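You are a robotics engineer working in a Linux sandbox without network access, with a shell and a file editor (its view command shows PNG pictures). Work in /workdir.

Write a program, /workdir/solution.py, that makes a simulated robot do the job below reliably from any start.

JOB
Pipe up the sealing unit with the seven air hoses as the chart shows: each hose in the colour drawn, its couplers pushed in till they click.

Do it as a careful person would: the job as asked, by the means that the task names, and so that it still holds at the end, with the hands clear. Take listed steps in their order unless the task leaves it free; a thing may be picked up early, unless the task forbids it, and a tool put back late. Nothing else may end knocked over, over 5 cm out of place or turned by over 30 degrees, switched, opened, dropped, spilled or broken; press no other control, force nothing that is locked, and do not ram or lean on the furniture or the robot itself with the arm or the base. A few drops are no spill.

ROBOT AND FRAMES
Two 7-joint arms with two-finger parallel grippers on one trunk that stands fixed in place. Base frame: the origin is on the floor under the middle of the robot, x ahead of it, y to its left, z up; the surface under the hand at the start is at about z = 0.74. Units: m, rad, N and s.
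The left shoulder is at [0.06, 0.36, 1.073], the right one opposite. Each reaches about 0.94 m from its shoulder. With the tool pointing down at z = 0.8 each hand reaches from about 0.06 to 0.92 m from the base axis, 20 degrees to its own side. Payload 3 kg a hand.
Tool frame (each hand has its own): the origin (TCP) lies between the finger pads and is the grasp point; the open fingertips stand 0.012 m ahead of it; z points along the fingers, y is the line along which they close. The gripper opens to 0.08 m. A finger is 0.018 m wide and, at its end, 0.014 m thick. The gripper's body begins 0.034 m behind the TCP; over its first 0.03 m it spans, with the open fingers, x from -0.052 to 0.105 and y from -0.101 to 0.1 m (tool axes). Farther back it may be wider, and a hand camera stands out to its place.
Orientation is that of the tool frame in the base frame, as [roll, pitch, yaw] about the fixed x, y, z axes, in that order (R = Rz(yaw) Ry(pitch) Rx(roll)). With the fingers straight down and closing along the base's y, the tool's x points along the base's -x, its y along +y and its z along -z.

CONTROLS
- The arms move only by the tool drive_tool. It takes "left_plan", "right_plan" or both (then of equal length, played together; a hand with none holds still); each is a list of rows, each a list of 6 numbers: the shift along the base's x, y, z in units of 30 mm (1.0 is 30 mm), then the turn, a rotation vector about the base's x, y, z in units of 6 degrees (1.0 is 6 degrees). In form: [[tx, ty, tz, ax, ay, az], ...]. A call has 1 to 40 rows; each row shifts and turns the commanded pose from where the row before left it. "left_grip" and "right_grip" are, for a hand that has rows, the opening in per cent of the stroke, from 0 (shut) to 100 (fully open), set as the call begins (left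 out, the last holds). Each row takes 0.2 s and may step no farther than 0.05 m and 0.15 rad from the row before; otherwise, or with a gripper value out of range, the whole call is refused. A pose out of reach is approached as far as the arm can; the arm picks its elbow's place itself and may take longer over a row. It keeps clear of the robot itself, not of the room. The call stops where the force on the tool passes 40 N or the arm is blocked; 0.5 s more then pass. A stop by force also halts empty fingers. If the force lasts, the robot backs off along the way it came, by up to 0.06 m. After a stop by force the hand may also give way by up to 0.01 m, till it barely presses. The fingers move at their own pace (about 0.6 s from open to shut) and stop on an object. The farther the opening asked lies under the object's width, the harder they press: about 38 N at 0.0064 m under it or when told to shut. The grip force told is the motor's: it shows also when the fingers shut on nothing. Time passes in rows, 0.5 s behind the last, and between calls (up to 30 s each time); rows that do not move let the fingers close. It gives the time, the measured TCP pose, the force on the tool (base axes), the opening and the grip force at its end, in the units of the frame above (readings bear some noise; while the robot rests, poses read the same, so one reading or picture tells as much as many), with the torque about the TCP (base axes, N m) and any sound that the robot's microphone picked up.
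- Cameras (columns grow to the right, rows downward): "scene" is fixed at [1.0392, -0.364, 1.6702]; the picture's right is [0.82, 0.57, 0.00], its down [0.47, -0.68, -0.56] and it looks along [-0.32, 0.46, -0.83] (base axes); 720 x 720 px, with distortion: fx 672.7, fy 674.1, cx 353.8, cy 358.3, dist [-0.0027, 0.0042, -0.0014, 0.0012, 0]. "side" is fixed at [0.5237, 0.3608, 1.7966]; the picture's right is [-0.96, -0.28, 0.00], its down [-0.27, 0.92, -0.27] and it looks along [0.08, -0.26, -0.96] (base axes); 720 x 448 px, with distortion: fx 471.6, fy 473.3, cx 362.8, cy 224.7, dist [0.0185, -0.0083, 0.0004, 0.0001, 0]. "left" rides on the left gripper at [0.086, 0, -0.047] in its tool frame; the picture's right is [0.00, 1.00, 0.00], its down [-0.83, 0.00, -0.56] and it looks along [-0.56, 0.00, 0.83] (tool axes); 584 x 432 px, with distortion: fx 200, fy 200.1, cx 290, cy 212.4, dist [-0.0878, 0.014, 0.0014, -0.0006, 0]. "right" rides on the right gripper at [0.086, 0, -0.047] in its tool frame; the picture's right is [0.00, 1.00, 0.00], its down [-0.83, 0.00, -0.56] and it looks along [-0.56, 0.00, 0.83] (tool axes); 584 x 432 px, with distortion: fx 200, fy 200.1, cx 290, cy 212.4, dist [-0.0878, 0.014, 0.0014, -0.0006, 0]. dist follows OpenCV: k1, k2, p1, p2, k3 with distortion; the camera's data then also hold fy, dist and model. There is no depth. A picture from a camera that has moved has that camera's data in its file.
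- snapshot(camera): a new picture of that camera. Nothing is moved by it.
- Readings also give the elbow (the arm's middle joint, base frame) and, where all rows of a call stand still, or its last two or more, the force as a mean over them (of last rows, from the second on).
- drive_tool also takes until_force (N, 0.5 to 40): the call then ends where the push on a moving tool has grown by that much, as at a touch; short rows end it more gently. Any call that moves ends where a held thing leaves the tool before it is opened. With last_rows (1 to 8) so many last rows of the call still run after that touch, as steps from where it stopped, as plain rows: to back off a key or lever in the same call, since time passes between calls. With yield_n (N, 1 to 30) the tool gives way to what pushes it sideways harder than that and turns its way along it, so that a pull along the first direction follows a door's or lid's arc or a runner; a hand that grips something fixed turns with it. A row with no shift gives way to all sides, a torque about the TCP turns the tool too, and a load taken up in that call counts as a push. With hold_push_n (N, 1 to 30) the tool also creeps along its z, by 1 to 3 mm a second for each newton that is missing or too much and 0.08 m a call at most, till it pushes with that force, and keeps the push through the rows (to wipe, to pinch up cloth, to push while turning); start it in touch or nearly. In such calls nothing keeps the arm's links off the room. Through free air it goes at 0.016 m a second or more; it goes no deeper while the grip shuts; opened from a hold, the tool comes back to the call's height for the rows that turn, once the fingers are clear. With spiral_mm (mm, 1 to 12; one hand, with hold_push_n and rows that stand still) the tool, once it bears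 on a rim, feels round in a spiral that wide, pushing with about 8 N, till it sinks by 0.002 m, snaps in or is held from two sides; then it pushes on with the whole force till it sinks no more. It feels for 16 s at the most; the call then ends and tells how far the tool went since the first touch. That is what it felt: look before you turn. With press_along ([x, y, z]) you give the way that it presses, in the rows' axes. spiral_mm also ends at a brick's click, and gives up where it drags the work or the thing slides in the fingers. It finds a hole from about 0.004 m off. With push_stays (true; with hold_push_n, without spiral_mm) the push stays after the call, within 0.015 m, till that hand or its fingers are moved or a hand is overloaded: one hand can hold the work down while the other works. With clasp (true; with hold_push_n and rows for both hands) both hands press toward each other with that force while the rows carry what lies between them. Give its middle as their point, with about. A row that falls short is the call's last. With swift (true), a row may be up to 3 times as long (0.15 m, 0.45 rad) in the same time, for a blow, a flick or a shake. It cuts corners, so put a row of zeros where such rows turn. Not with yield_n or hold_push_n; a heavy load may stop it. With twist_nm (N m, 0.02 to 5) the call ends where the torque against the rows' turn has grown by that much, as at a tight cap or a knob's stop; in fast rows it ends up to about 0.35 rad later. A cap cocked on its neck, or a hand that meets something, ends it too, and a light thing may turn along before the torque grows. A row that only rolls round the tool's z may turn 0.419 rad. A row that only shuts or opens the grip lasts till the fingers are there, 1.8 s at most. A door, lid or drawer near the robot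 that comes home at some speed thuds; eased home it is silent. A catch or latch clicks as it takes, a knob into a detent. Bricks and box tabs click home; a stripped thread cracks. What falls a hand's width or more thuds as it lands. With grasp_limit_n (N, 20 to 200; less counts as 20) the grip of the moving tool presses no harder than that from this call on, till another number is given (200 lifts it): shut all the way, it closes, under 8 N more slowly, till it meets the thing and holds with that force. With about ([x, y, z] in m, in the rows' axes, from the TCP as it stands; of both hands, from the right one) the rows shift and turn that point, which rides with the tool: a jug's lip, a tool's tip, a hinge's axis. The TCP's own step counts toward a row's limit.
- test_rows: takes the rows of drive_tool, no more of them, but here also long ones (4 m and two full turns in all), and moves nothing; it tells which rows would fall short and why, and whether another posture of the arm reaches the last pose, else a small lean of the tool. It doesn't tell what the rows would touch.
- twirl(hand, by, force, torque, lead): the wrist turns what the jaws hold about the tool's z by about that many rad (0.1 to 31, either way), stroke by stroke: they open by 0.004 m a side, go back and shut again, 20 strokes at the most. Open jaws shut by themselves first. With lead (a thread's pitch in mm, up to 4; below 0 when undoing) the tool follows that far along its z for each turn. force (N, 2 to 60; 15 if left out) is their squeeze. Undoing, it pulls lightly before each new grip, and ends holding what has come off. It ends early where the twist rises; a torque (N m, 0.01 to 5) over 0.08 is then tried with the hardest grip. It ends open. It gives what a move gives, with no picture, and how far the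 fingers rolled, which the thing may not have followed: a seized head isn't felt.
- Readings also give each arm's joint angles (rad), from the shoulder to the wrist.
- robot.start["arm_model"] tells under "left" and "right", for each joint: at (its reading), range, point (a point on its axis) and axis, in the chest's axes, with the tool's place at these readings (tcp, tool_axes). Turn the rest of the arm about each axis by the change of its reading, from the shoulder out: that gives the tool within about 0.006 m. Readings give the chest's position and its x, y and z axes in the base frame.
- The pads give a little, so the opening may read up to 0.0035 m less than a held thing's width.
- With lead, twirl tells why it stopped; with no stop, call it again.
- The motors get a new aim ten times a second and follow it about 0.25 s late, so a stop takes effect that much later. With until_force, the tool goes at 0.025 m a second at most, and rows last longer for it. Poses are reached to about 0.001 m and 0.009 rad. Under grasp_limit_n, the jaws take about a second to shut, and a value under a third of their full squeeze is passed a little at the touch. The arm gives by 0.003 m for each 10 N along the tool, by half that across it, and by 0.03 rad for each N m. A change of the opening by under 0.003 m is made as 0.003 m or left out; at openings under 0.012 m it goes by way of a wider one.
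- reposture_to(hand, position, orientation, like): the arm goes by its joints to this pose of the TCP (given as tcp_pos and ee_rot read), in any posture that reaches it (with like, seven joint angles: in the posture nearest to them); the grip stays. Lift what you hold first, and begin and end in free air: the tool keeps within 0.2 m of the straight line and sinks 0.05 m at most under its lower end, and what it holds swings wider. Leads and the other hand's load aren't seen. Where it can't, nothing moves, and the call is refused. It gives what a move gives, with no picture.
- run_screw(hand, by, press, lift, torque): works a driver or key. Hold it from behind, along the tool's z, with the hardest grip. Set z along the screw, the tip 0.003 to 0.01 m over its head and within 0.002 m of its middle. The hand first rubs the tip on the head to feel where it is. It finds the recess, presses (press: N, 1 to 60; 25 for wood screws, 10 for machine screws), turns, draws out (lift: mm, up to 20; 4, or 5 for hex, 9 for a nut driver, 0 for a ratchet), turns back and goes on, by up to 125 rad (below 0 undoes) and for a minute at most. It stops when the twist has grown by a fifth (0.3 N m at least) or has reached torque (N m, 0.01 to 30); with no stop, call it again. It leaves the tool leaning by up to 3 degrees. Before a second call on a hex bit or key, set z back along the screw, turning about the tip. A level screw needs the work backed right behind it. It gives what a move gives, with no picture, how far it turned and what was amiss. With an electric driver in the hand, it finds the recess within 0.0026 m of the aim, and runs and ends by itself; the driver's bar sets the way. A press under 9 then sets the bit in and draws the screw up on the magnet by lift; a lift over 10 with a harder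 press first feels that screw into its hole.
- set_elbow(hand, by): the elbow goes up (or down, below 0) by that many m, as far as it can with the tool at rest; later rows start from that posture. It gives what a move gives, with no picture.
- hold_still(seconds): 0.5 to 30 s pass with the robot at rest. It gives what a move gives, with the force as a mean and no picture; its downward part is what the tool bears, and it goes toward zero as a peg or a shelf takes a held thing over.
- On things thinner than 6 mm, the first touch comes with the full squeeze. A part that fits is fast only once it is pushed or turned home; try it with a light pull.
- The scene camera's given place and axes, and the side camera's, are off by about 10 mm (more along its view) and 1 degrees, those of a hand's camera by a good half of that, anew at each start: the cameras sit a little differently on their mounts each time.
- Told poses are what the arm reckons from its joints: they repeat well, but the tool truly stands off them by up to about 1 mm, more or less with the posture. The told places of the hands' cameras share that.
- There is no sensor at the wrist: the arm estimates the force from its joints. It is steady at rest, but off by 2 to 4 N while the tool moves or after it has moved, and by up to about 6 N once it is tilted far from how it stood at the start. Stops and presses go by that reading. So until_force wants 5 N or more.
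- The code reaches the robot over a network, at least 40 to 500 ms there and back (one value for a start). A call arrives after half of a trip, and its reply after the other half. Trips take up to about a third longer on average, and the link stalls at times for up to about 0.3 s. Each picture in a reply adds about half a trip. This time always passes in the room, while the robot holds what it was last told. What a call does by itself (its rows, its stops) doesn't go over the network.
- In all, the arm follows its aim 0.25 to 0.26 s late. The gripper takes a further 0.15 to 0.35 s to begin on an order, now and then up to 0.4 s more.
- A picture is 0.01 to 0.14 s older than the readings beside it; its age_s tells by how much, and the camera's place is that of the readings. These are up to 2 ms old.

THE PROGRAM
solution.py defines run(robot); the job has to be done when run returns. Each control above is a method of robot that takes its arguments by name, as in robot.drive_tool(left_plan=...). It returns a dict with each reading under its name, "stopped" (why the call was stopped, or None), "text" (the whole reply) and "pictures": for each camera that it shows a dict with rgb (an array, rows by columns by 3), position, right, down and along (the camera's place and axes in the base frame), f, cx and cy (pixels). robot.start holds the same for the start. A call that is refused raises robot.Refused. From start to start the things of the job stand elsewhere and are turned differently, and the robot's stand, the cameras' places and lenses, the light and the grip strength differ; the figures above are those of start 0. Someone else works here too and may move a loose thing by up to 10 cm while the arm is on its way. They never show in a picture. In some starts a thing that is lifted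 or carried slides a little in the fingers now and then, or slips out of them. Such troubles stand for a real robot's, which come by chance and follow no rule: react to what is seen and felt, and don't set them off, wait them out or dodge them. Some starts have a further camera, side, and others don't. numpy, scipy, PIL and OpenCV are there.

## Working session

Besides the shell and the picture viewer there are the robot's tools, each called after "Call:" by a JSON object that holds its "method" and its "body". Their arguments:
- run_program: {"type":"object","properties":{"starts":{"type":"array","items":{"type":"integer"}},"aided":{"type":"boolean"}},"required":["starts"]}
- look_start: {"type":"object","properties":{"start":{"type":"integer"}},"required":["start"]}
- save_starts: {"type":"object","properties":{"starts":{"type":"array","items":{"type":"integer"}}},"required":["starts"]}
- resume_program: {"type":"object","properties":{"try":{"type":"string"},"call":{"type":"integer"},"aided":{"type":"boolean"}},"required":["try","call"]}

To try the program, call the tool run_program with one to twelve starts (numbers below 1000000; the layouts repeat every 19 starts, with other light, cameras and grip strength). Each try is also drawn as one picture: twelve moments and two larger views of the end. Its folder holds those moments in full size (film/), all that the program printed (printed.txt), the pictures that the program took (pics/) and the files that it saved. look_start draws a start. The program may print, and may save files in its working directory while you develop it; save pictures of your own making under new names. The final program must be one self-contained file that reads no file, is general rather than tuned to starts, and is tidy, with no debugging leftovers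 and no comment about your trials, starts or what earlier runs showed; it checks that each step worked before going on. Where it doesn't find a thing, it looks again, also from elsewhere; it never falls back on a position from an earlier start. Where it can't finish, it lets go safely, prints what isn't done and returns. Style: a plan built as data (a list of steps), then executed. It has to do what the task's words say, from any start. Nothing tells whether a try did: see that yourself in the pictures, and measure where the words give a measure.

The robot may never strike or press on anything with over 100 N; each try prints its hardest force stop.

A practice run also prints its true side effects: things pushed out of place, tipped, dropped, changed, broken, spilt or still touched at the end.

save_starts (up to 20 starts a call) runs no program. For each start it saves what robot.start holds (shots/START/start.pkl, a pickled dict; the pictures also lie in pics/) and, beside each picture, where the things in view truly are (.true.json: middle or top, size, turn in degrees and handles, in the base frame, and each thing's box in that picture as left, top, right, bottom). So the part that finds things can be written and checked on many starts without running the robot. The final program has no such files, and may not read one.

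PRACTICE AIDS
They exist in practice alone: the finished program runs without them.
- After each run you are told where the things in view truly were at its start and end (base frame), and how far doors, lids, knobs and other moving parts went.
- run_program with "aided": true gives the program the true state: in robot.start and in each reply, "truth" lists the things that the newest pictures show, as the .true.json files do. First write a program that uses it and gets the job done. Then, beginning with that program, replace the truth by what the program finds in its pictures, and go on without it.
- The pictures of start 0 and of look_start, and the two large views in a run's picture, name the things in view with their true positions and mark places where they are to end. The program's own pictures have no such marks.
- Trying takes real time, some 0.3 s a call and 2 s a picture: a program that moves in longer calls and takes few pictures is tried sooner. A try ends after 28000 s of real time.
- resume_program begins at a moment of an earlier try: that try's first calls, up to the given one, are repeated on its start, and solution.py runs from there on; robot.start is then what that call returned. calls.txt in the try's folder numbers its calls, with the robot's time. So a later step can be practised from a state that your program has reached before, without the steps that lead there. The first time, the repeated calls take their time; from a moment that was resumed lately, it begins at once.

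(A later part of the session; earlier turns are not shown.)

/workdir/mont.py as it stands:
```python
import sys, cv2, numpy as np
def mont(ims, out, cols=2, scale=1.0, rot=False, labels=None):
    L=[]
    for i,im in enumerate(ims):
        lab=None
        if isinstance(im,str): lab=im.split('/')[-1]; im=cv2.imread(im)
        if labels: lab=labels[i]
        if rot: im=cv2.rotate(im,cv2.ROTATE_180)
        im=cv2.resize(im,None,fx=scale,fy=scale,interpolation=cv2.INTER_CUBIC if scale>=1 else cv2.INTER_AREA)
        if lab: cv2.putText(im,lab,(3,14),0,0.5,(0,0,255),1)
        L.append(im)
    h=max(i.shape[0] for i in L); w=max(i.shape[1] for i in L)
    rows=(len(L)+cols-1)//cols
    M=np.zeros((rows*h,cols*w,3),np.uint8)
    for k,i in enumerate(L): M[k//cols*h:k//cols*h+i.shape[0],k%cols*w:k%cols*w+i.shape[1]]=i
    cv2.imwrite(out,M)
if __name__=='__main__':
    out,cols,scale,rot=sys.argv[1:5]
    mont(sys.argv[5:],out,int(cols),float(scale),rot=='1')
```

View /workdir/v/a.png

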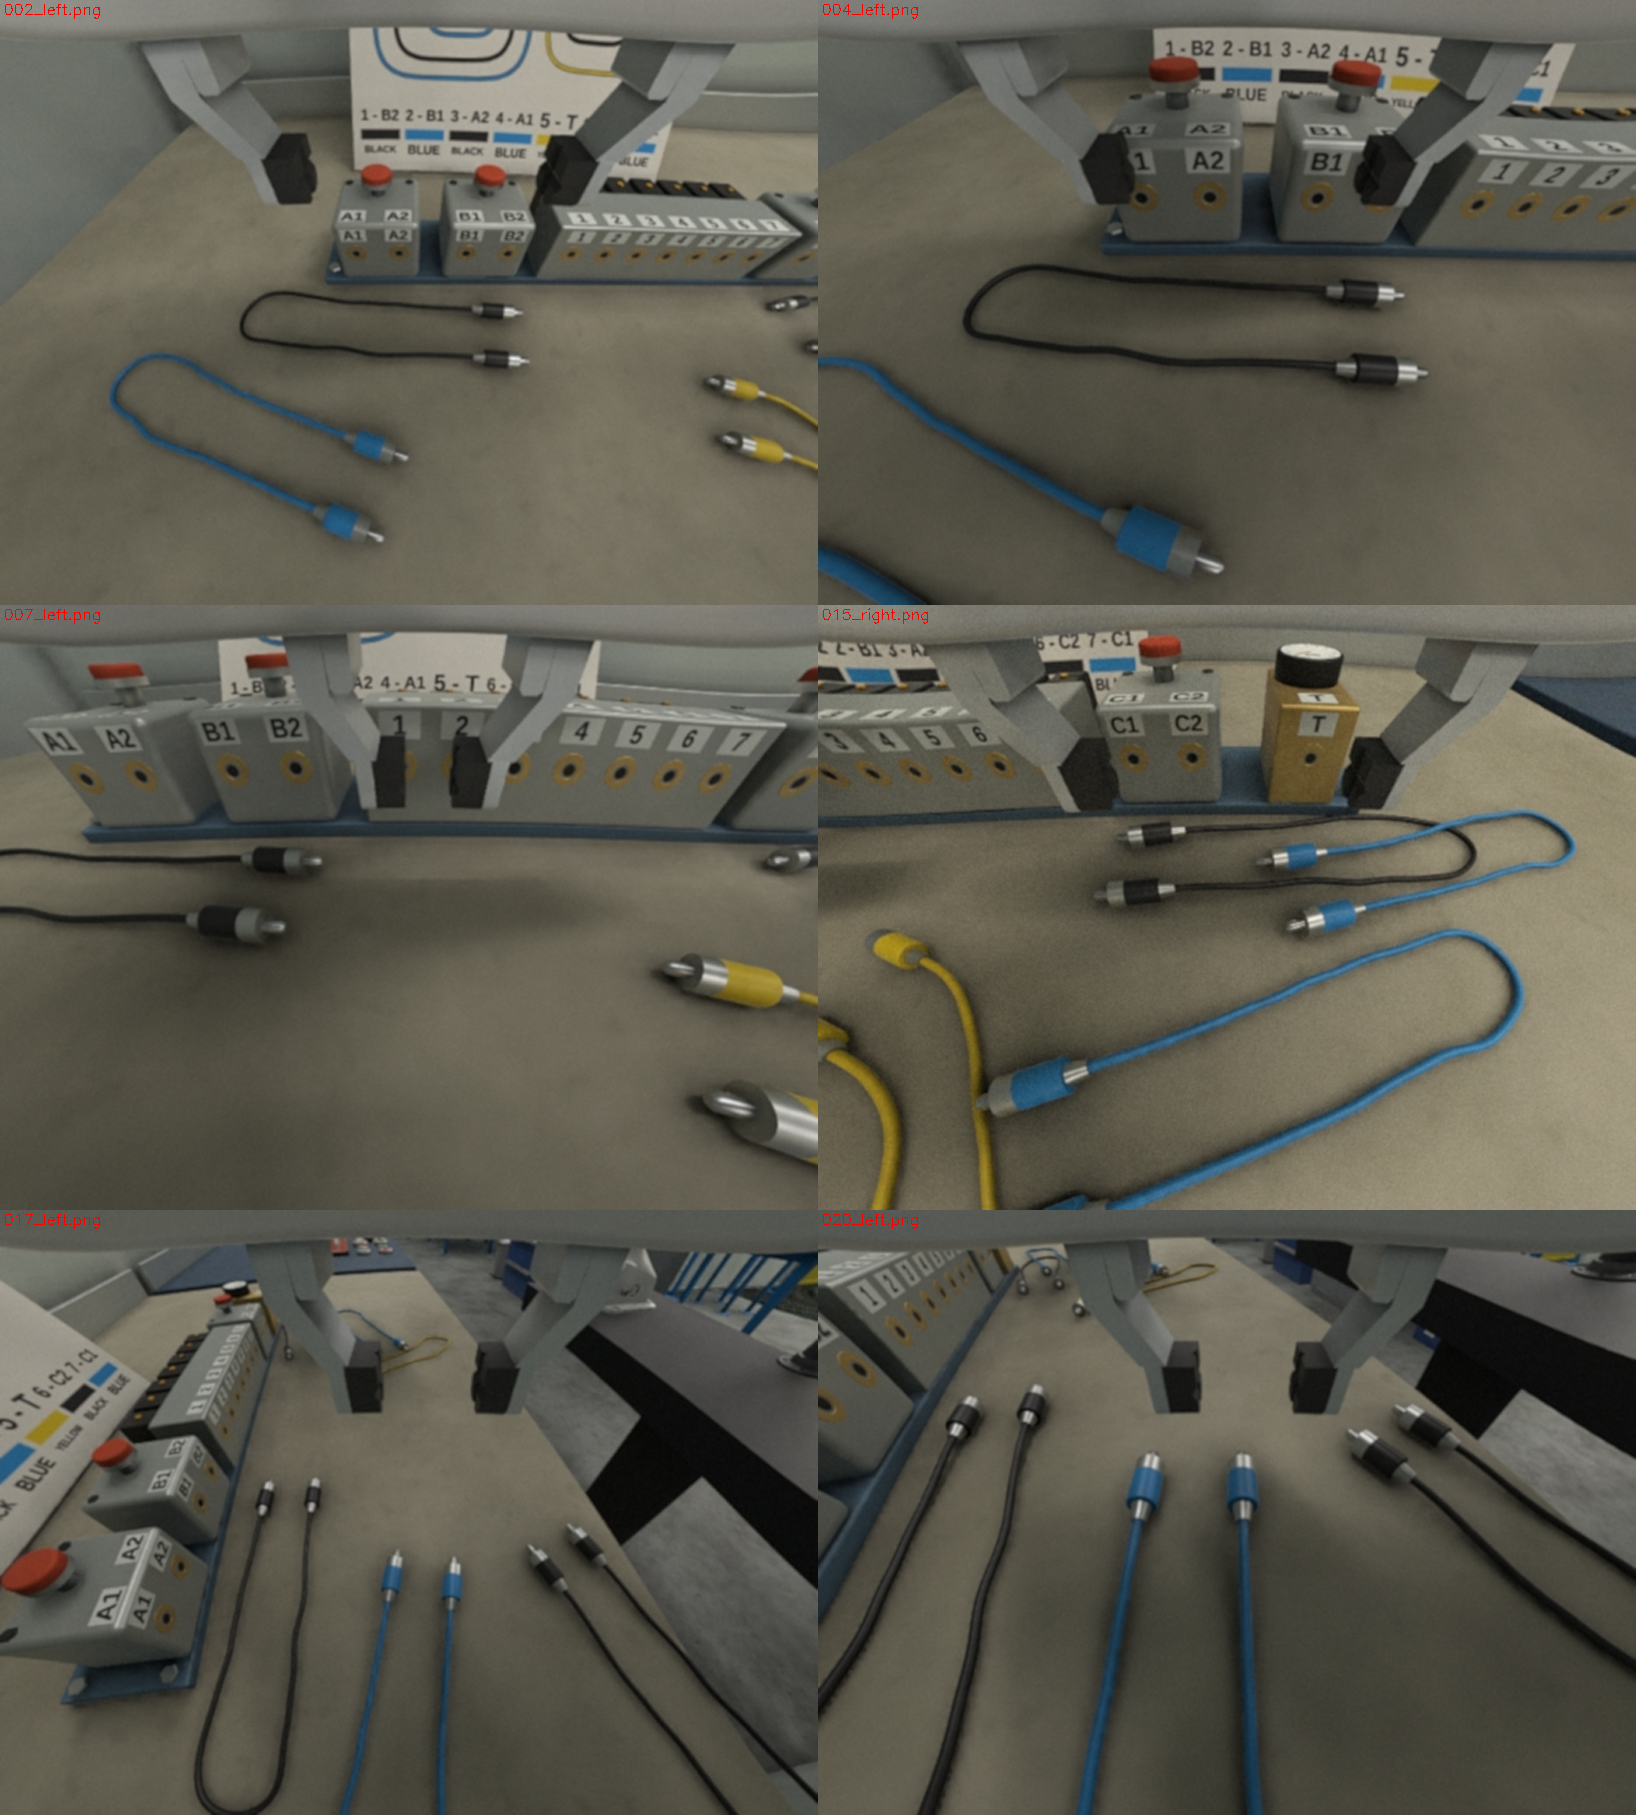

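```bash
cd /workdir; cat > dev.py <<'EOF'
import numpy as np, cv2, json, pickle, glob
from mont import mont
def loadpic(f):
    d=json.load(open(f.replace('.png','.json')))
    d={k:(np.array(v) if isinstance(v,list) else v) for k,v in d.items()}
    d['rgb']=np.ascontiguousarray(cv2.imread(f)[:,:,::-1]); return d
def zoom(im,x0,y0,x1,y1,s,grid=20):
    if isinstance(im,str): im=cv2.imread(im)
    o=cv2.resize(im[y0:y1,x0:x1],None,fx=s,fy=s,interpolation=cv2.INTER_CUBIC)
    for x in range(-(-x0//grid)*grid,x1,grid):
        u=int((x-x0+.5)*s); cv2.line(o,(u,0),(u,8),(0,0,255)); cv2.putText(o,str(x),(u+2,18),0,0.4,(0,0,255))
    for y in range(-(-y0//grid)*grid,y1,grid):
        u=int((y-y0+.5)*s); cv2.line(o,(0,u),(8,u),(0,0,255)); cv2.putText(o,str(y),(10,u+4),0,0.4,(0,0,255))
    return o
EOF
python3 -c "
from dev import *
P='runs/002_start0/pics/'
mont([zoom(P+'004_left.png',270,0,430,120,5),zoom(P+'004_left.png',130,130,290,250,5),zoom(P+'007_left.png',210,270,370,390,5),zoom(P+'015_right.png',200,280,360,400,5)],'v/a.png',2)
mont([P+'011_right.png',P+'022_right.png',P+'008_scene.png',P+'009_side.png'],'v/b.png',2,1.2)
"
```

```text
(no output)
```

View /workdir/v/a.png

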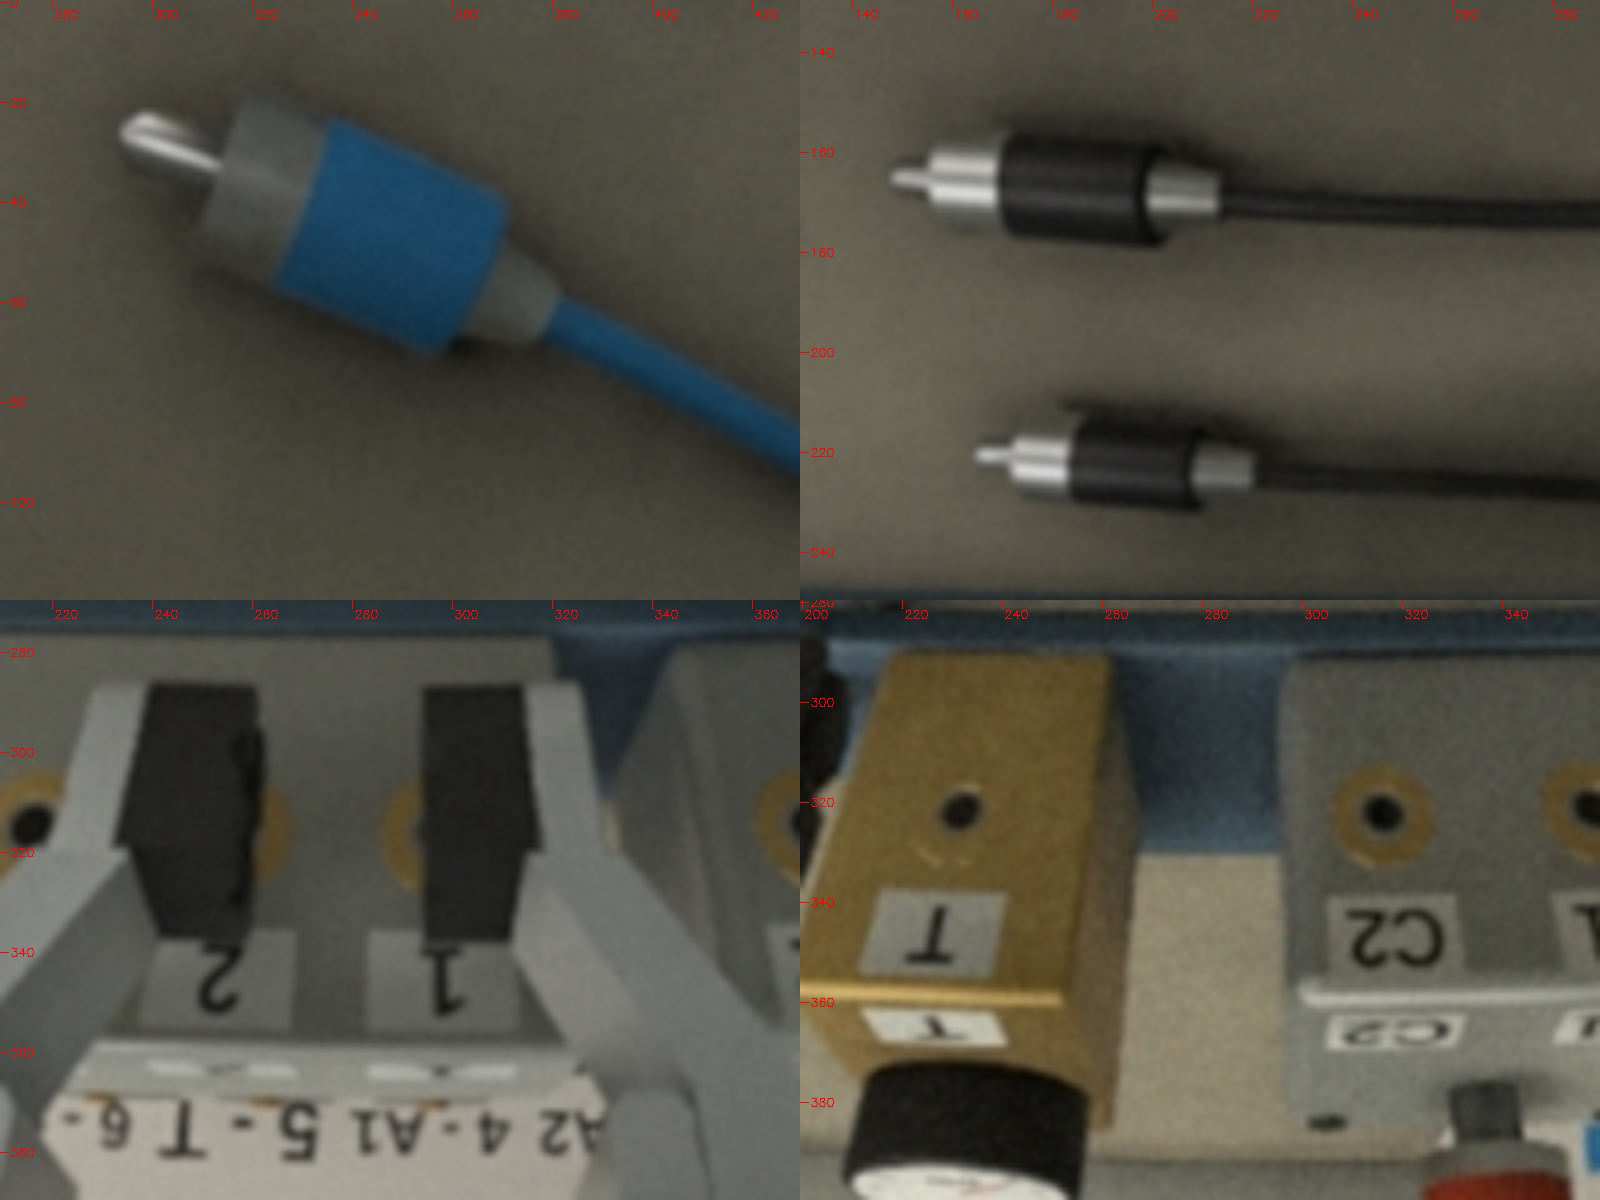

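View /workdir/v/b.png

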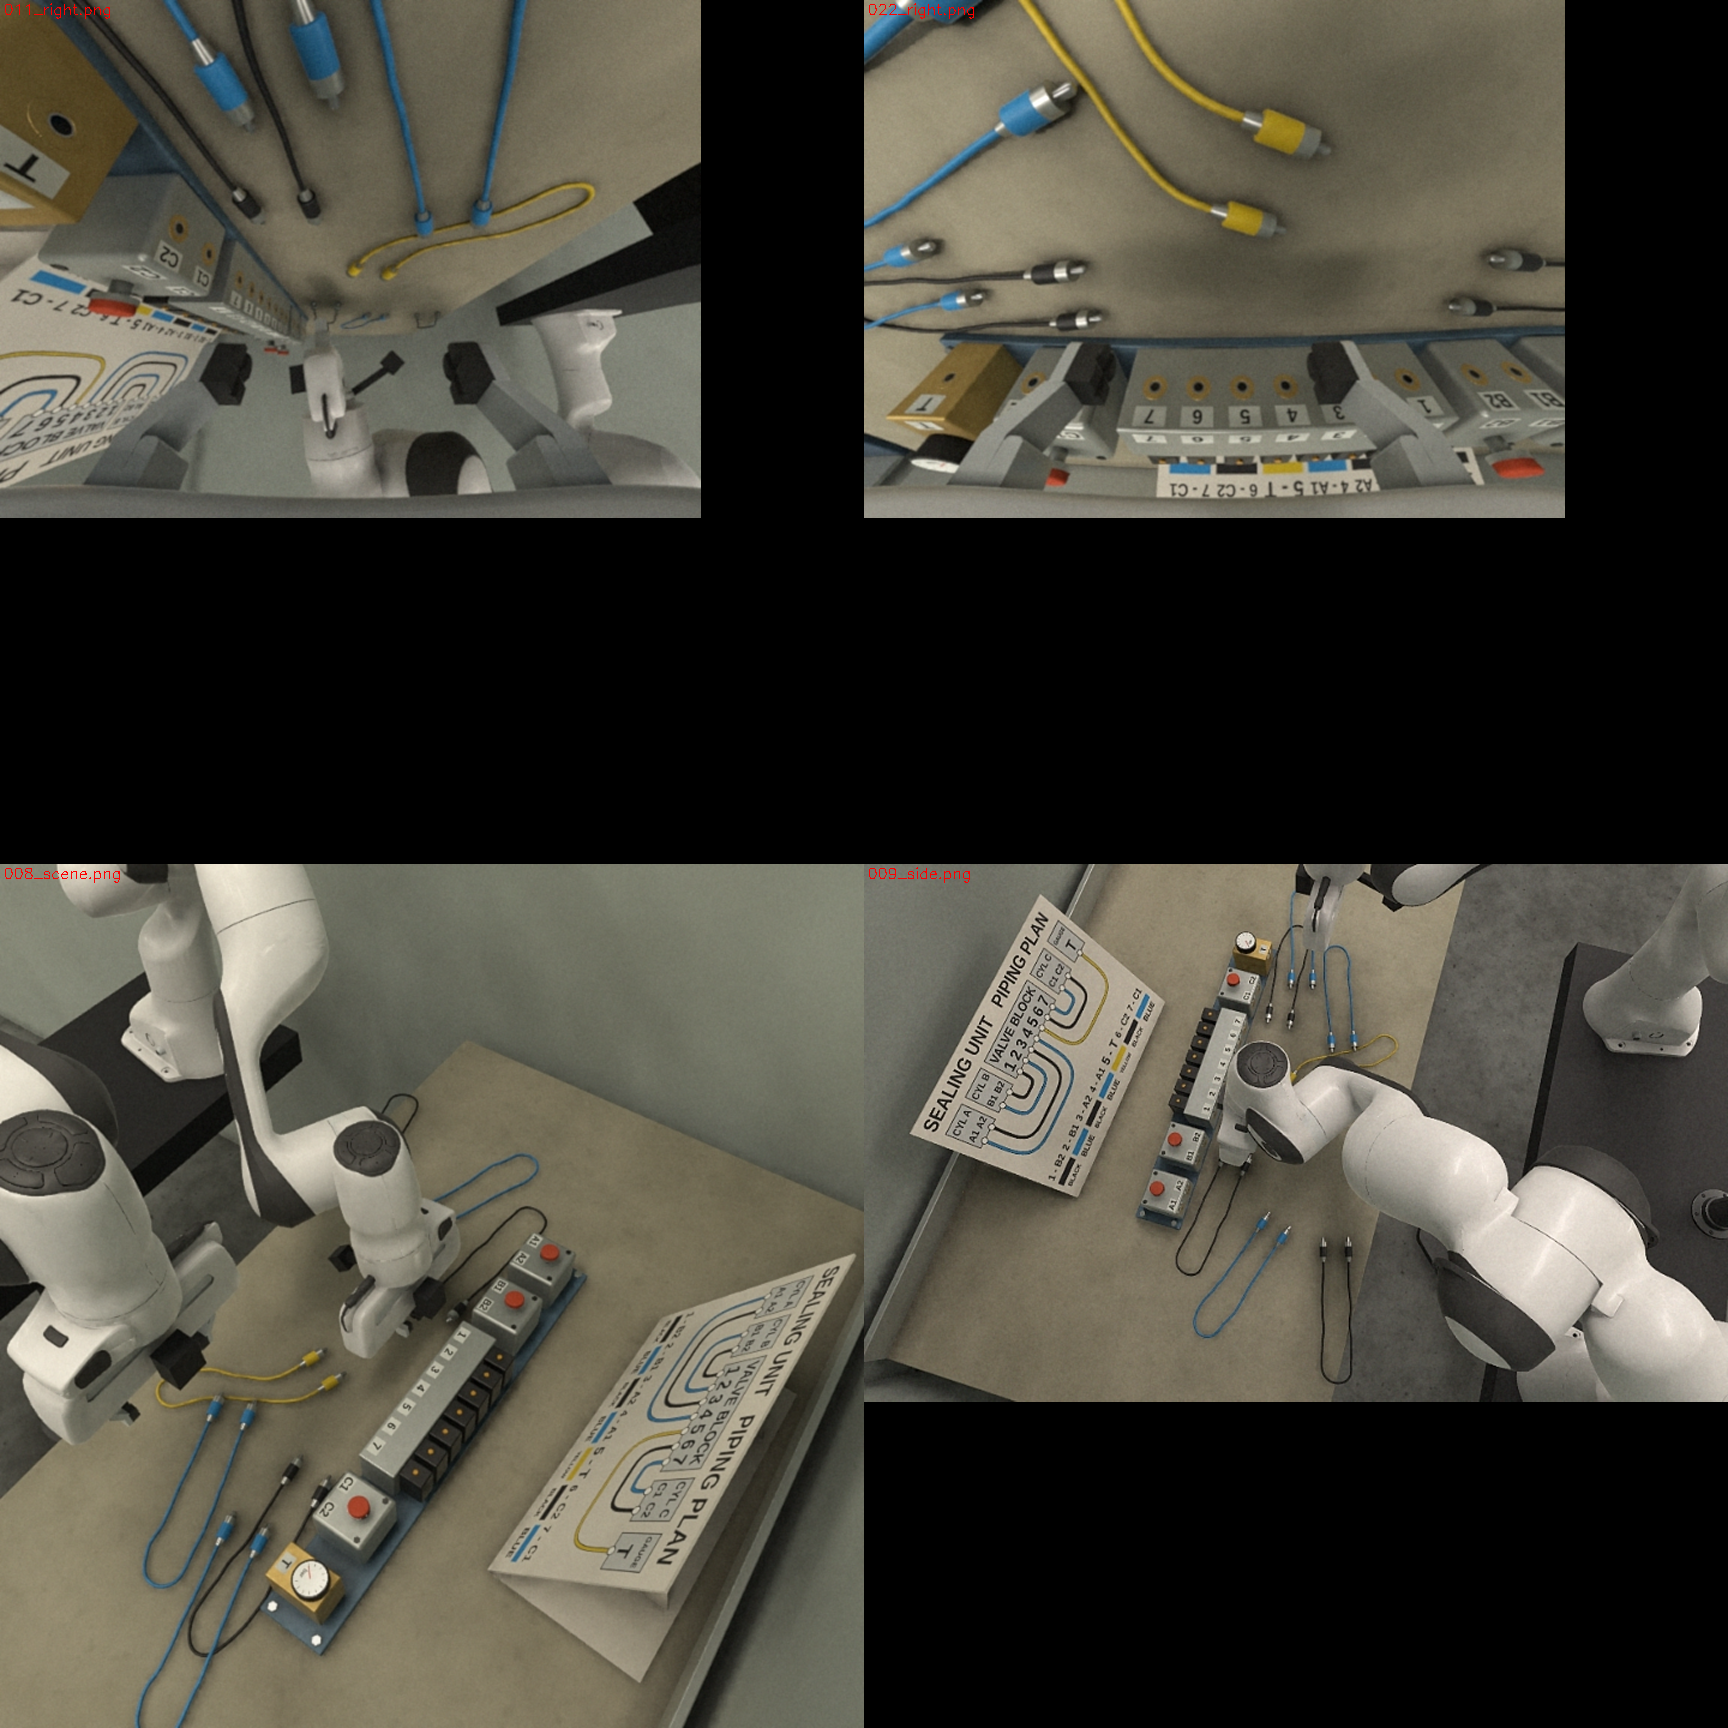

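```bash
cd /workdir; cat >> dev.py <<'EOF'
def Kof(p): return np.array([[p['f'],0,p['cx']],[0,p['fy'],p['cy']],[0,0,1.]])
def Rof(p):
    U,_,V=np.linalg.svd(np.array([p['right'],p['down'],p['along']]).T); return U@V
def rays(p,uv):
    n=cv2.undistortPointsIter(np.array(uv,float).reshape(-1,1,2),Kof(p),p['dist'],None,None,(3,50,1e-9)).reshape(-1,2)
    d=np.c_[n,np.ones(len(n))]@Rof(p).T
    return d/np.linalg.norm(d,axis=1)[:,None]
def tri(os,ds):
    A=sum(np.eye(3)-np.outer(d,d) for d in ds); b=sum((np.eye(3)-np.outer(d,d))@o for o,d in zip(os,ds))
    return np.linalg.solve(A,b)
def proj(p,X,R=None,t=None):
    R=Rof(p) if R is None else R; t=p['position'] if t is None else t
    c=(np.asarray(X)-t)@R; x=c[...,0]/c[...,2]; y=c[...,1]/c[...,2]
    k1,k2,p1,p2,k3=p['dist']; r2=x*x+y*y; g=1+r2*(k1+r2*(k2+r2*k3))
    return np.stack([p['f']*(x*g+2*p1*x*y+p2*(r2+2*x*x))+p['cx'],p['fy']*(y*g+p1*(r2+2*y*y)+2*p2*x*y)+p['cy']],-1)
EOF
cat > t1.py <<'EOF'
from dev import *
np.set_printoptions(precision=4,suppress=True,linewidth=200)
P='runs/002_start0/pics/'
def reds(p):
    a=cv2.GaussianBlur(p['rgb'].astype(np.float32),(0,0),0.7)
    m=((a[...,0]>1.9*a[...,1])&(a[...,0]>1.9*a[...,2])&(a[...,0]>60)).astype(np.uint8)
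    n,l,s,c=cv2.connectedComponentsWithStats(m)
    return [c[i] for i in range(1,n) if s[i,4]>12]
for f in ['000_left','002_left','004_left','007_left','017_left','000_right','015_right','024_right']:
    print(f,np.array(reds(loadpic(P+f+'.png'))).round(1).tolist())
ps=[loadpic(P+f+'.png') for f in ['002_left','004_left','017_left']]
for k in (0,1):
    print(tri([p['position'] for p in ps],[rays(p,sorted(reds(p),key=lambda c:-c[0])[k])[0] for p in ps]))
for s in range(19):
    d=pickle.load(open(f'shots/{s}/start.pkl','rb'))
    for c in ['scene','side','left','right']:
        p=d['pictures'][c]; r=reds(p)
        if not r: continue
        dd=rays(p,r); X=p['position']+dd*((0.822-p['position'][2])/dd[:,2])[:,None]
        X=X[(abs(X[:,1])<0.45)]
        print(s,c,X[np.argsort(-X[:,1])][:,:2].round(3).tolist(),end=' | ')
    print()
EOF
python3 t1.py
```

```text
000_left [[105.3, 273.6], [241.8, 277.9], [283.3, 278.0]]
002_left [[233.3, 305.8], [314.7, 306.4]]
004_left [[196.8, 379.7], [327.8, 382.2]]
007_left [[3.6, 381.5], [500.9, 384.3], [392.6, 391.5]]
017_left [[558.8, 174.1], [503.2, 258.6], [423.4, 367.4]]
000_right [[531.5, 249.0], [490.8, 250.2], [318.8, 254.4]]
015_right [[339.2, 401.5]]
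024_right [[492.4, 224.0], [564.8, 223.1], [174.3, 226.9]]
[0.8074 0.2479 0.8239]
[0.8019 0.1565 0.8259]
0 scene [[0.811, 0.255], [0.811, 0.165], [0.812, -0.16]] | 0 side [[0.812, 0.262], [0.812, 0.17], [0.812, -0.162]] | 0 left [[0.801, 0.246], [0.801, 0.156], [0.801, -0.171]] | 0 right [[0.805, 0.266], [0.806, 0.173], [0.809, -0.161]] | 
1 scene [[0.791, 0.317], [0.79, 0.224], [0.785, -0.105]] | 1 side [[0.807, 0.305], [0.806, 0.215], [0.804, -0.112]] | 1 left [[0.807, 0.307], [0.806, 0.215], [0.801, -0.116]] | 1 right [[0.788, 0.292], [0.788, 0.205]] | 
2 scene [[0.692, 0.245], [0.693, 0.157], [0.697, -0.16]] | 2 side [[0.711, 0.252], [0.715, 0.164], [0.718, -0.163]] | 2 left [[0.711, 0.253], [0.712, 0.163], [0.714, -0.164]] | 2 right [[0.715, 0.279], [0.714, 0.183], [0.714, -0.16]] | 
3 scene [[0.708, 0.354], [0.71, 0.265], [0.714, -0.056]] | 3 side [[0.713, 0.352], [0.713, 0.26], [0.714, -0.073]] | 3 left [[0.7, 0.356], [0.701, 0.263], [0.704, -0.071]] | 3 right [[0.707, 0.348], [0.707, 0.258], [0.705, -0.066]] | 
4 scene [[0.703, 0.306], [0.703, 0.218], [0.706, -0.098]] | 4 side [[0.706, 0.298], [0.706, 0.208], [0.705, -0.116]] | 4 left [[0.702, 0.305], [0.704, 0.211], [0.707, -0.125]] | 4 right [[0.69, 0.299], [0.692, 0.208], [0.698, -0.119]] | 
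5 scene [[0.741, 0.207], [0.741, 0.118], [0.743, -0.206]] | 5 side [[0.76, 0.199], [0.761, 0.108], [0.763, -0.223]] | 5 left [[0.759, 0.197], [0.758, 0.103], [0.755, -0.233]] | 5 right [[0.76, 0.231], [0.76, 0.135], [0.757, -0.209]] | 
6 scene [[0.787, -0.31]] | 6 side [[0.759, 0.148], [0.759, 0.057], [0.759, -0.277]] | 6 left [[0.756, 0.152], [0.759, 0.058]] | 6 right [[0.759, 0.173], [0.759, 0.079], [0.754, -0.258]] | 
7 scene [[0.814, 0.36], [0.813, 0.269], [0.811, -0.059]] | 7 side [[0.798, 0.357], [0.799, 0.267]] | 7 left [[0.803, 0.347], [0.805, 0.257], [0.809, -0.071]] | 7 right [[0.796, 0.348], [0.796, 0.258], [0.797, -0.068]] | 
8 scene [[0.809, 0.252], [0.809, 0.16], [0.811, -0.171]] | 8 side [[0.793, 0.265], [0.794, 0.175], [0.794, -0.154]] | 8 left [[0.811, 0.254], [0.811, 0.162], [0.814, -0.168]] | 8 right [[0.809, 0.265], [0.808, 0.173], [0.804, -0.161]] | 
9 scene [[0.777, 0.155], [0.78, -0.16]] | 9 side [] | 9 left [[0.811, 0.254], [0.811, 0.162], [0.812, -0.168]] | 9 right [[0.8, 0.25], [0.801, 0.16], [0.801, -0.166]] | 
10 scene [[0.798, -0.154]] | 10 side [] | 10 left [[0.819, 0.258], [0.82, 0.164], [0.822, -0.172]] | 10 right [[0.81, 0.254], [0.809, 0.163], [0.803, -0.163]] | 
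11 scene [[0.733, -0.187]] | 11 side [[0.737, 0.194], [0.739, 0.104], [0.741, -0.22]] | 11 left [[0.748, 0.203], [0.747, 0.115], [0.744, -0.197]] | 11 right [[0.753, 0.201], [0.754, 0.11], [0.755, -0.218]] | 
12 scene [[0.706, 0.059], [0.711, -0.336]] | 12 side [[0.684, 0.138], [0.691, -0.271]] | 12 left [[0.703, 0.149], [0.703, 0.057], [0.705, -0.282]] | 12 right [[0.709, 0.181], [0.711, 0.087], [0.715, -0.257]] | 
13 scene [[0.808, 0.304], [0.807, 0.213], [0.803, -0.115]] | 13 side [[0.81, 0.304], [0.811, 0.213]] | 13 left [[0.797, 0.302], [0.798, 0.21], [0.8, -0.124]] | 13 right [[0.797, 0.296], [0.797, 0.207], [0.802, -0.116]] | 
14 scene [[0.744, 0.313], [0.745, 0.221], [0.749, -0.11]] | 14 side [[0.744, 0.301], [0.745, 0.21], [0.745, -0.117]] | 14 left [[0.752, 0.301], [0.752, 0.211], [0.753, -0.119]] | 14 right [[0.754, 0.274], [0.754, 0.187], [0.752, -0.127]] | 
15 scene [[0.802, 0.146], [0.802, 0.057], [0.802, -0.266]] | 15 side [[0.79, 0.136], [0.79, 0.048], [0.791, -0.274]] | 15 left [[0.805, 0.147], [0.805, 0.053], [0.802, -0.283]] | 15 right [[0.797, 0.16], [0.799, 0.07], [0.801, -0.26]] | 
16 scene [[0.669, 0.287], [0.67, 0.199], [0.679, -0.118]] | 16 side [[0.72, -0.086]] | 16 left [[0.706, 0.3], [0.705, 0.208], [0.704, -0.124]] | 16 right [[0.703, 0.3], [0.704, 0.211], [0.708, -0.113]] | 
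17 scene [[0.786, 0.219], [0.781, -0.106]] | 17 side [[0.796, 0.301], [0.796, 0.21], [0.794, -0.118]] | 17 left [[0.812, 0.3], [0.811, 0.208], [0.81, -0.127]] | 17 right [[0.812, 0.326], [0.812, 0.233], [0.811, -0.105]] | 
18 scene [[0.74, 0.207], [0.74, 0.117], [0.74, -0.209]] | 18 side [[0.776, 0.216], [0.776, 0.124], [0.776, -0.205]] | 18 left [[0.754, 0.203], [0.753, 0.112], [0.753, -0.214]] | 18 right [[0.757, 0.185], [0.757, 0.096], [0.756, -0.225]] | 
```

```bash
cd /workdir; cat > t2.py <<'EOF'
from dev import *
from scipy import ndimage as ndi
from scipy.optimize import least_squares
from scipy.spatial.transform import Rotation as Rot
np.set_printoptions(precision=4,suppress=True,linewidth=200)
P='runs/002_start0/pics/'
names=['002_left','004_left','007_left','017_left','020_left','011_right','015_right','022_right','024_right']
out=[]
ys=np.arange(0.33,-0.33,-0.0004); zs=np.arange(0.83,0.75,-0.0004)
for f in names:
    p=loadpic(P+f+'.png')
    Y,Z=np.meshgrid(ys,zs); X=np.stack([np.full_like(Y,0.772),Y,Z],-1)
    uv=proj(p,X).astype(np.float32)
    out.append(cv2.remap(p['rgb'],uv[...,0],uv[...,1],cv2.INTER_CUBIC)[:,:,::-1].copy())
mont(out,'v/a.png',1,labels=names)
EOF
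python3 t2.py
```

```text
(no output)
```

View /workdir/v/a.png

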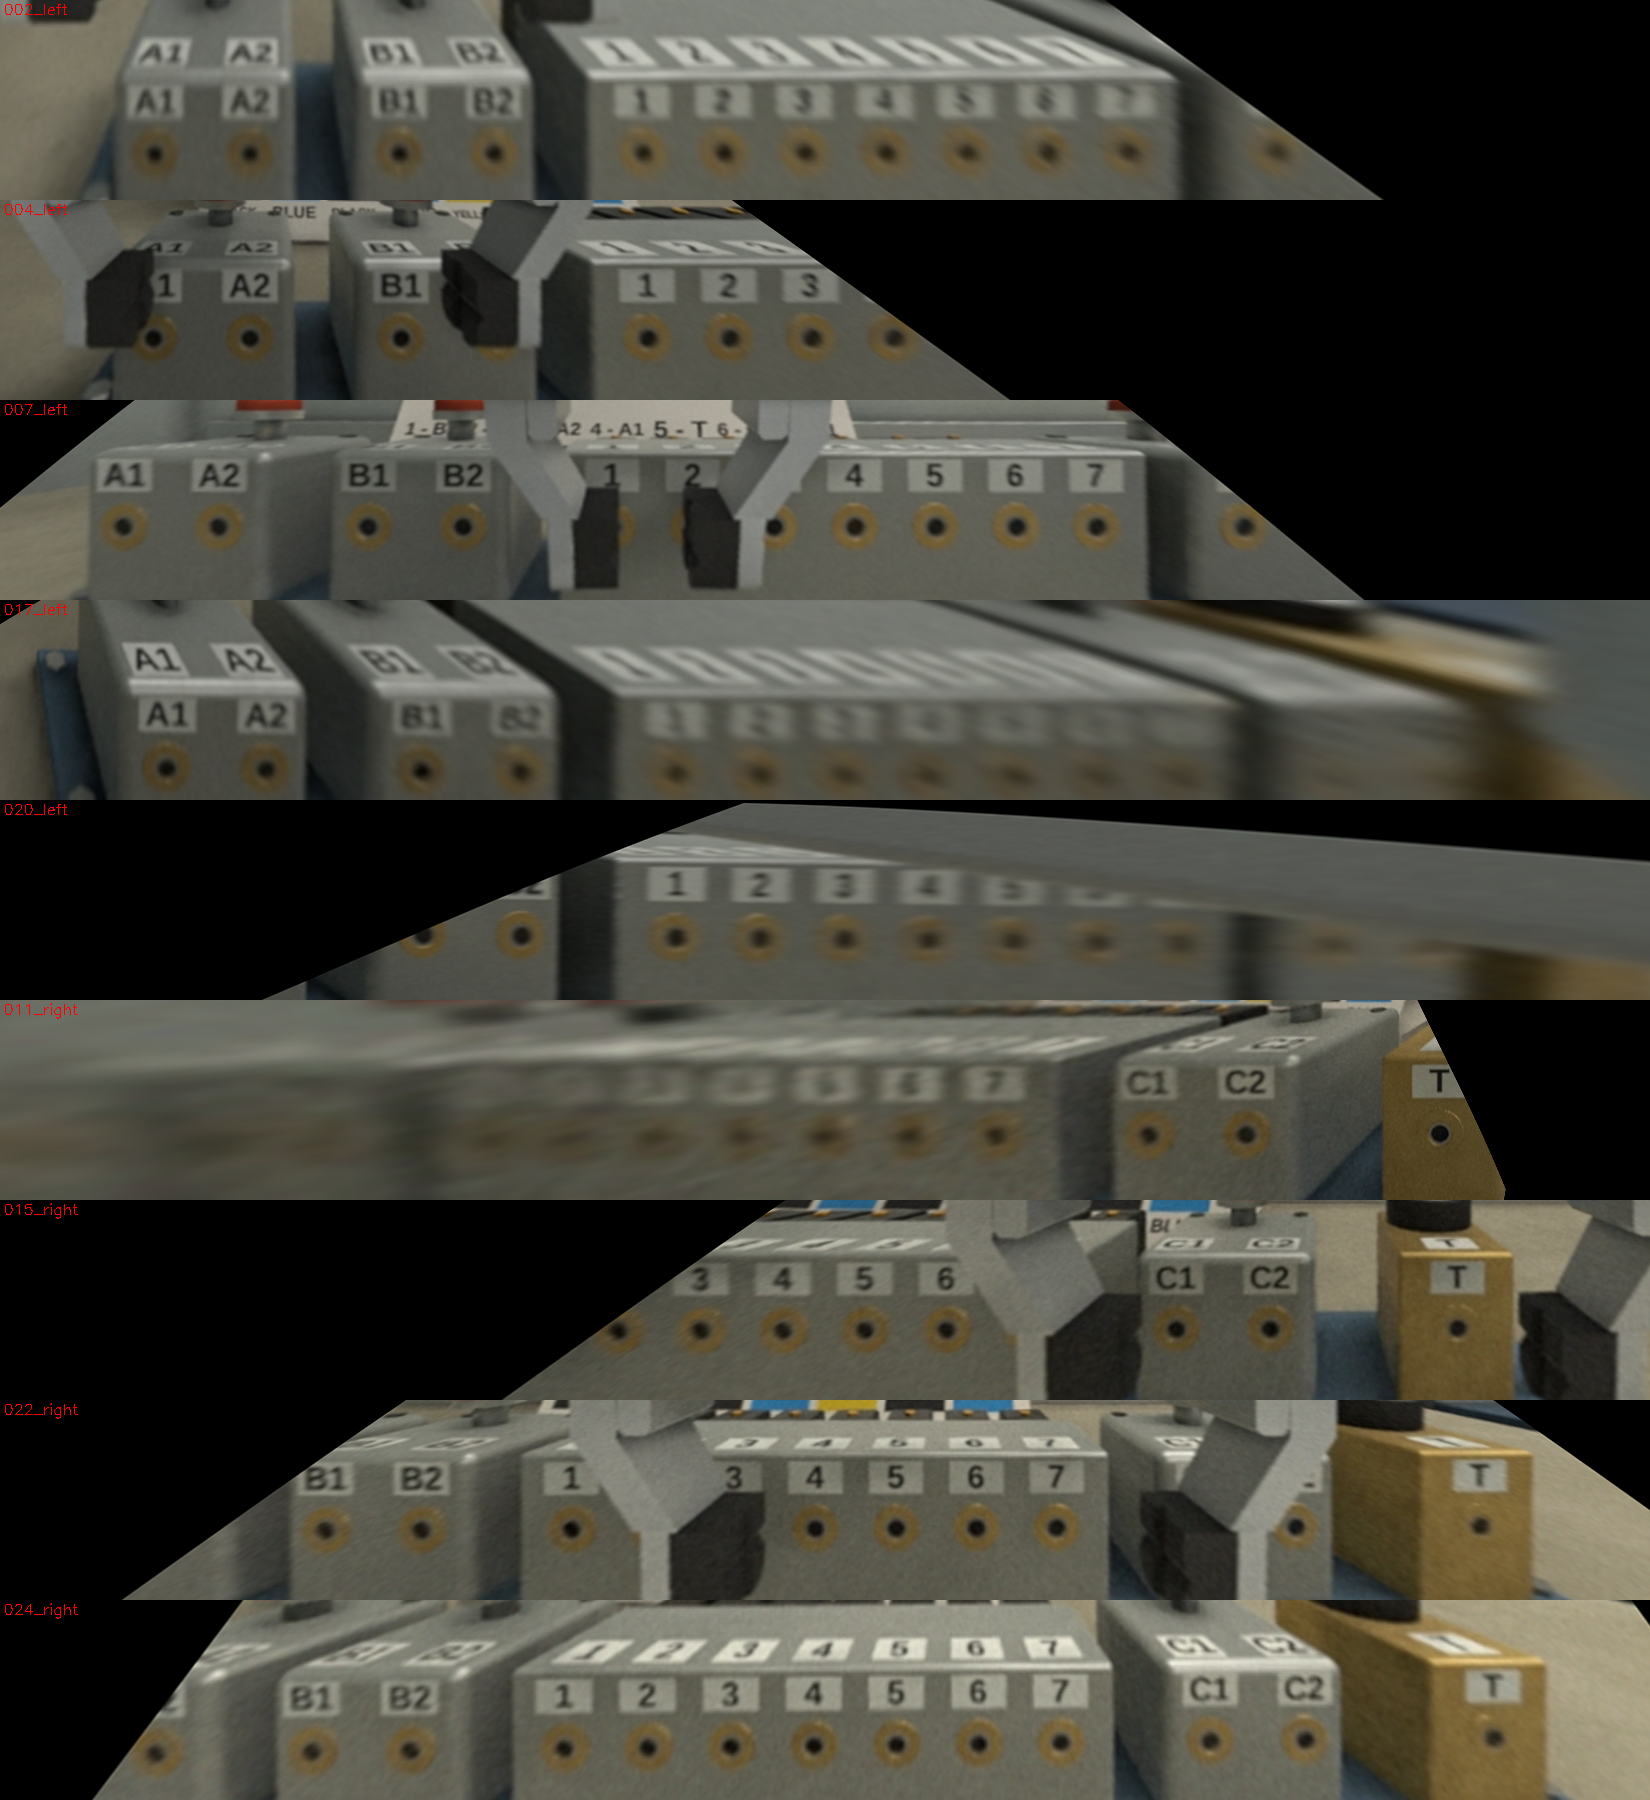

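```bash
cd /workdir; cat > t3.py <<'EOF'
from dev import *
from scipy import ndimage as ndi
from scipy.optimize import least_squares
from scipy.spatial.transform import Rotation as Rot
np.set_printoptions(precision=4,suppress=True,linewidth=200)
P='runs/002_start0/pics/'
names=['002_left','004_left','007_left','017_left','020_left','011_right','015_right','022_right','024_right']
g={0:(153,{0:155,1:250,2:400,3:494,4:643,5:724,6:805,7:886,8:967,9:1047,10:1128}),
1:(138,{1:250,2:401,4:648,5:730,6:812}),
2:(126,{0:124,1:219,2:368,3:463,7:855,8:935,9:1016,10:1097,11:1245}),
3:(169,{0:166,1:265,2:422,3:521,4:676}),
4:(137,{3:521,4:676,5:760,6:844}),
5:(135,{10:996,11:1150,12:1247,13:1440}),
6:(129,{6:701,7:783,8:864,9:946,11:1176,12:1270,13:1458}),
7:(128,{2:326,3:422,4:572,7:815,8:896,9:976,10:1056,13:1480}),
8:(146,{2:312,3:410,4:564,5:648,6:731,7:814,8:896,9:978,10:1060,11:1210,12:1305,13:1493})}
ys=np.arange(0.33,-0.33,-0.0004); zs=np.arange(0.83,0.75,-0.0004)
obs=[]
for k,f in enumerate(names):
    p=loadpic(P+f+'.png')
    Y,Z=np.meshgrid(ys,zs); X=np.stack([np.full_like(Y,0.772),Y,Z],-1)
    uv=proj(p,X).astype(np.float32)
    im=cv2.remap(p['rgb'].astype(np.float32).mean(2),uv[...,0],uv[...,1],cv2.INTER_CUBIC)
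    sm=ndi.gaussian_filter(im,4)
    for i,c in g[k][1].items():
        r=g[k][0]; w=sm[r-10:r+11,c-8:c+9]; a,b=np.unravel_index(w.argmin(),w.shape); a+=r-10;b+=c-8
        da=(sm[a-1,b]-sm[a+1,b])/(2*(sm[a-1,b]+sm[a+1,b]-2*sm[a,b])); db=(sm[a,b-1]-sm[a,b+1])/(2*(sm[a,b-1]+sm[a,b+1]-2*sm[a,b]))
        obs.append((p,int('right' in f),i,proj(p,np.array([0.772,0.33-(b+db)*0.0004,0.83-(a+da)*0.0004])),k))
def res(x,full=False):
    ports=x[:42].reshape(14,3); o=[]
    for p,h,i,uv,k in obs:
        c=x[42+6*h:48+6*h]; R=Rof(p); e=x[54+6*k:60+6*k]
        o.append(proj(p,ports[i],R@Rot.from_rotvec(c[3:]+e[3:]).as_matrix(),p['position']+R@c[:3]+e[:3])-uv)
    o=np.array(o)
    if full: return o
    return np.r_[o.ravel()/0.15,(x[42:54].reshape(2,6)/[.005,.005,.007,.01,.01,.01]).ravel(),(x[54:].reshape(-1,6)/[.0003,.0003,.0003,.001,.001,.001]).ravel()]
x0=np.r_[np.c_[np.full(14,.765),0.27-np.array([0,35,90,125,180,210,240,270,300,330,360,415,450,520])/1e3,np.full(14,.78)].ravel(),np.zeros(12+54)]
s=least_squares(res,x0,x_scale=1e-3); x=s.x
sd=np.sqrt(np.diag(np.linalg.inv(s.jac.T@s.jac)))
print(np.c_[x[:42].reshape(14,3),sd[:42].reshape(14,3)]); print(np.diff(x[1:42:3])); print(x[42:54].reshape(2,6),sd[42:54].reshape(2,6)); print(x[54:].reshape(-1,6)); print(res(x,True).std(0))
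EOF
python3 t3.py
```

```text
[[ 0.7586  0.2705  0.7805  0.0003  0.0003  0.001 ]
 [ 0.7588  0.2354  0.7805  0.0003  0.0003  0.0009]
 [ 0.759   0.1805  0.7806  0.0003  0.0003  0.0009]
 [ 0.7592  0.1456  0.7806  0.0002  0.0003  0.0009]
 [ 0.7594  0.0907  0.7808  0.0002  0.0004  0.0009]
 [ 0.7595  0.0607  0.7808  0.0003  0.0004  0.0009]
 [ 0.7596  0.0309  0.7809  0.0003  0.0004  0.0008]
 [ 0.7598  0.0009  0.7808  0.0003  0.0004  0.0008]
 [ 0.76   -0.0292  0.7808  0.0003  0.0004  0.0008]
 [ 0.7601 -0.0591  0.7808  0.0003  0.0004  0.0008]
 [ 0.7605 -0.0892  0.7809  0.0003  0.0004  0.0008]
 [ 0.7605 -0.1441  0.7809  0.0003  0.0004  0.0008]
 [ 0.7604 -0.1792  0.7811  0.0003  0.0004  0.0008]
 [ 0.7607 -0.2493  0.7812  0.0004  0.0004  0.0008]]
[-0.035  -0.0549 -0.0348 -0.0549 -0.03   -0.0299 -0.03   -0.03   -0.0299 -0.0302 -0.0549 -0.0351 -0.0701]
[[ 0.006  -0.0039  0.0033 -0.0143 -0.0002 -0.003 ]
 [ 0.0016 -0.0014  0.0027  0.0034 -0.0045  0.0039]] [[0.0004 0.0007 0.0008 0.0018 0.0011 0.001 ]
 [0.0005 0.0006 0.0006 0.0019 0.0012 0.0011]]
[[ 0.0002 -0.     -0.0001 -0.0003  0.0006  0.0002]
 [-0.0002  0.0002  0.0002 -0.0001 -0.0004 -0.0004]
 [ 0.     -0.0003  0.     -0.0001 -0.0005  0.0008]
 [ 0.0001  0.     -0.      0.0003  0.0001 -0.0001]
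 [ 0.0001  0.     -0.0002  0.      0.0002 -0.0006]
 [-0.      0.0001  0.0001 -0.0004  0.0001 -0.0002]
 [ 0.     -0.0001  0.0001 -0.0002 -0.0007 -0.0004]
 [-0.0001  0.0001 -0.0003  0.0006 -0.0007 -0.0004]
 [-0.0001  0.      0.0001  0.0001  0.0012  0.001 ]]
[0.0453 0.037 ]
```

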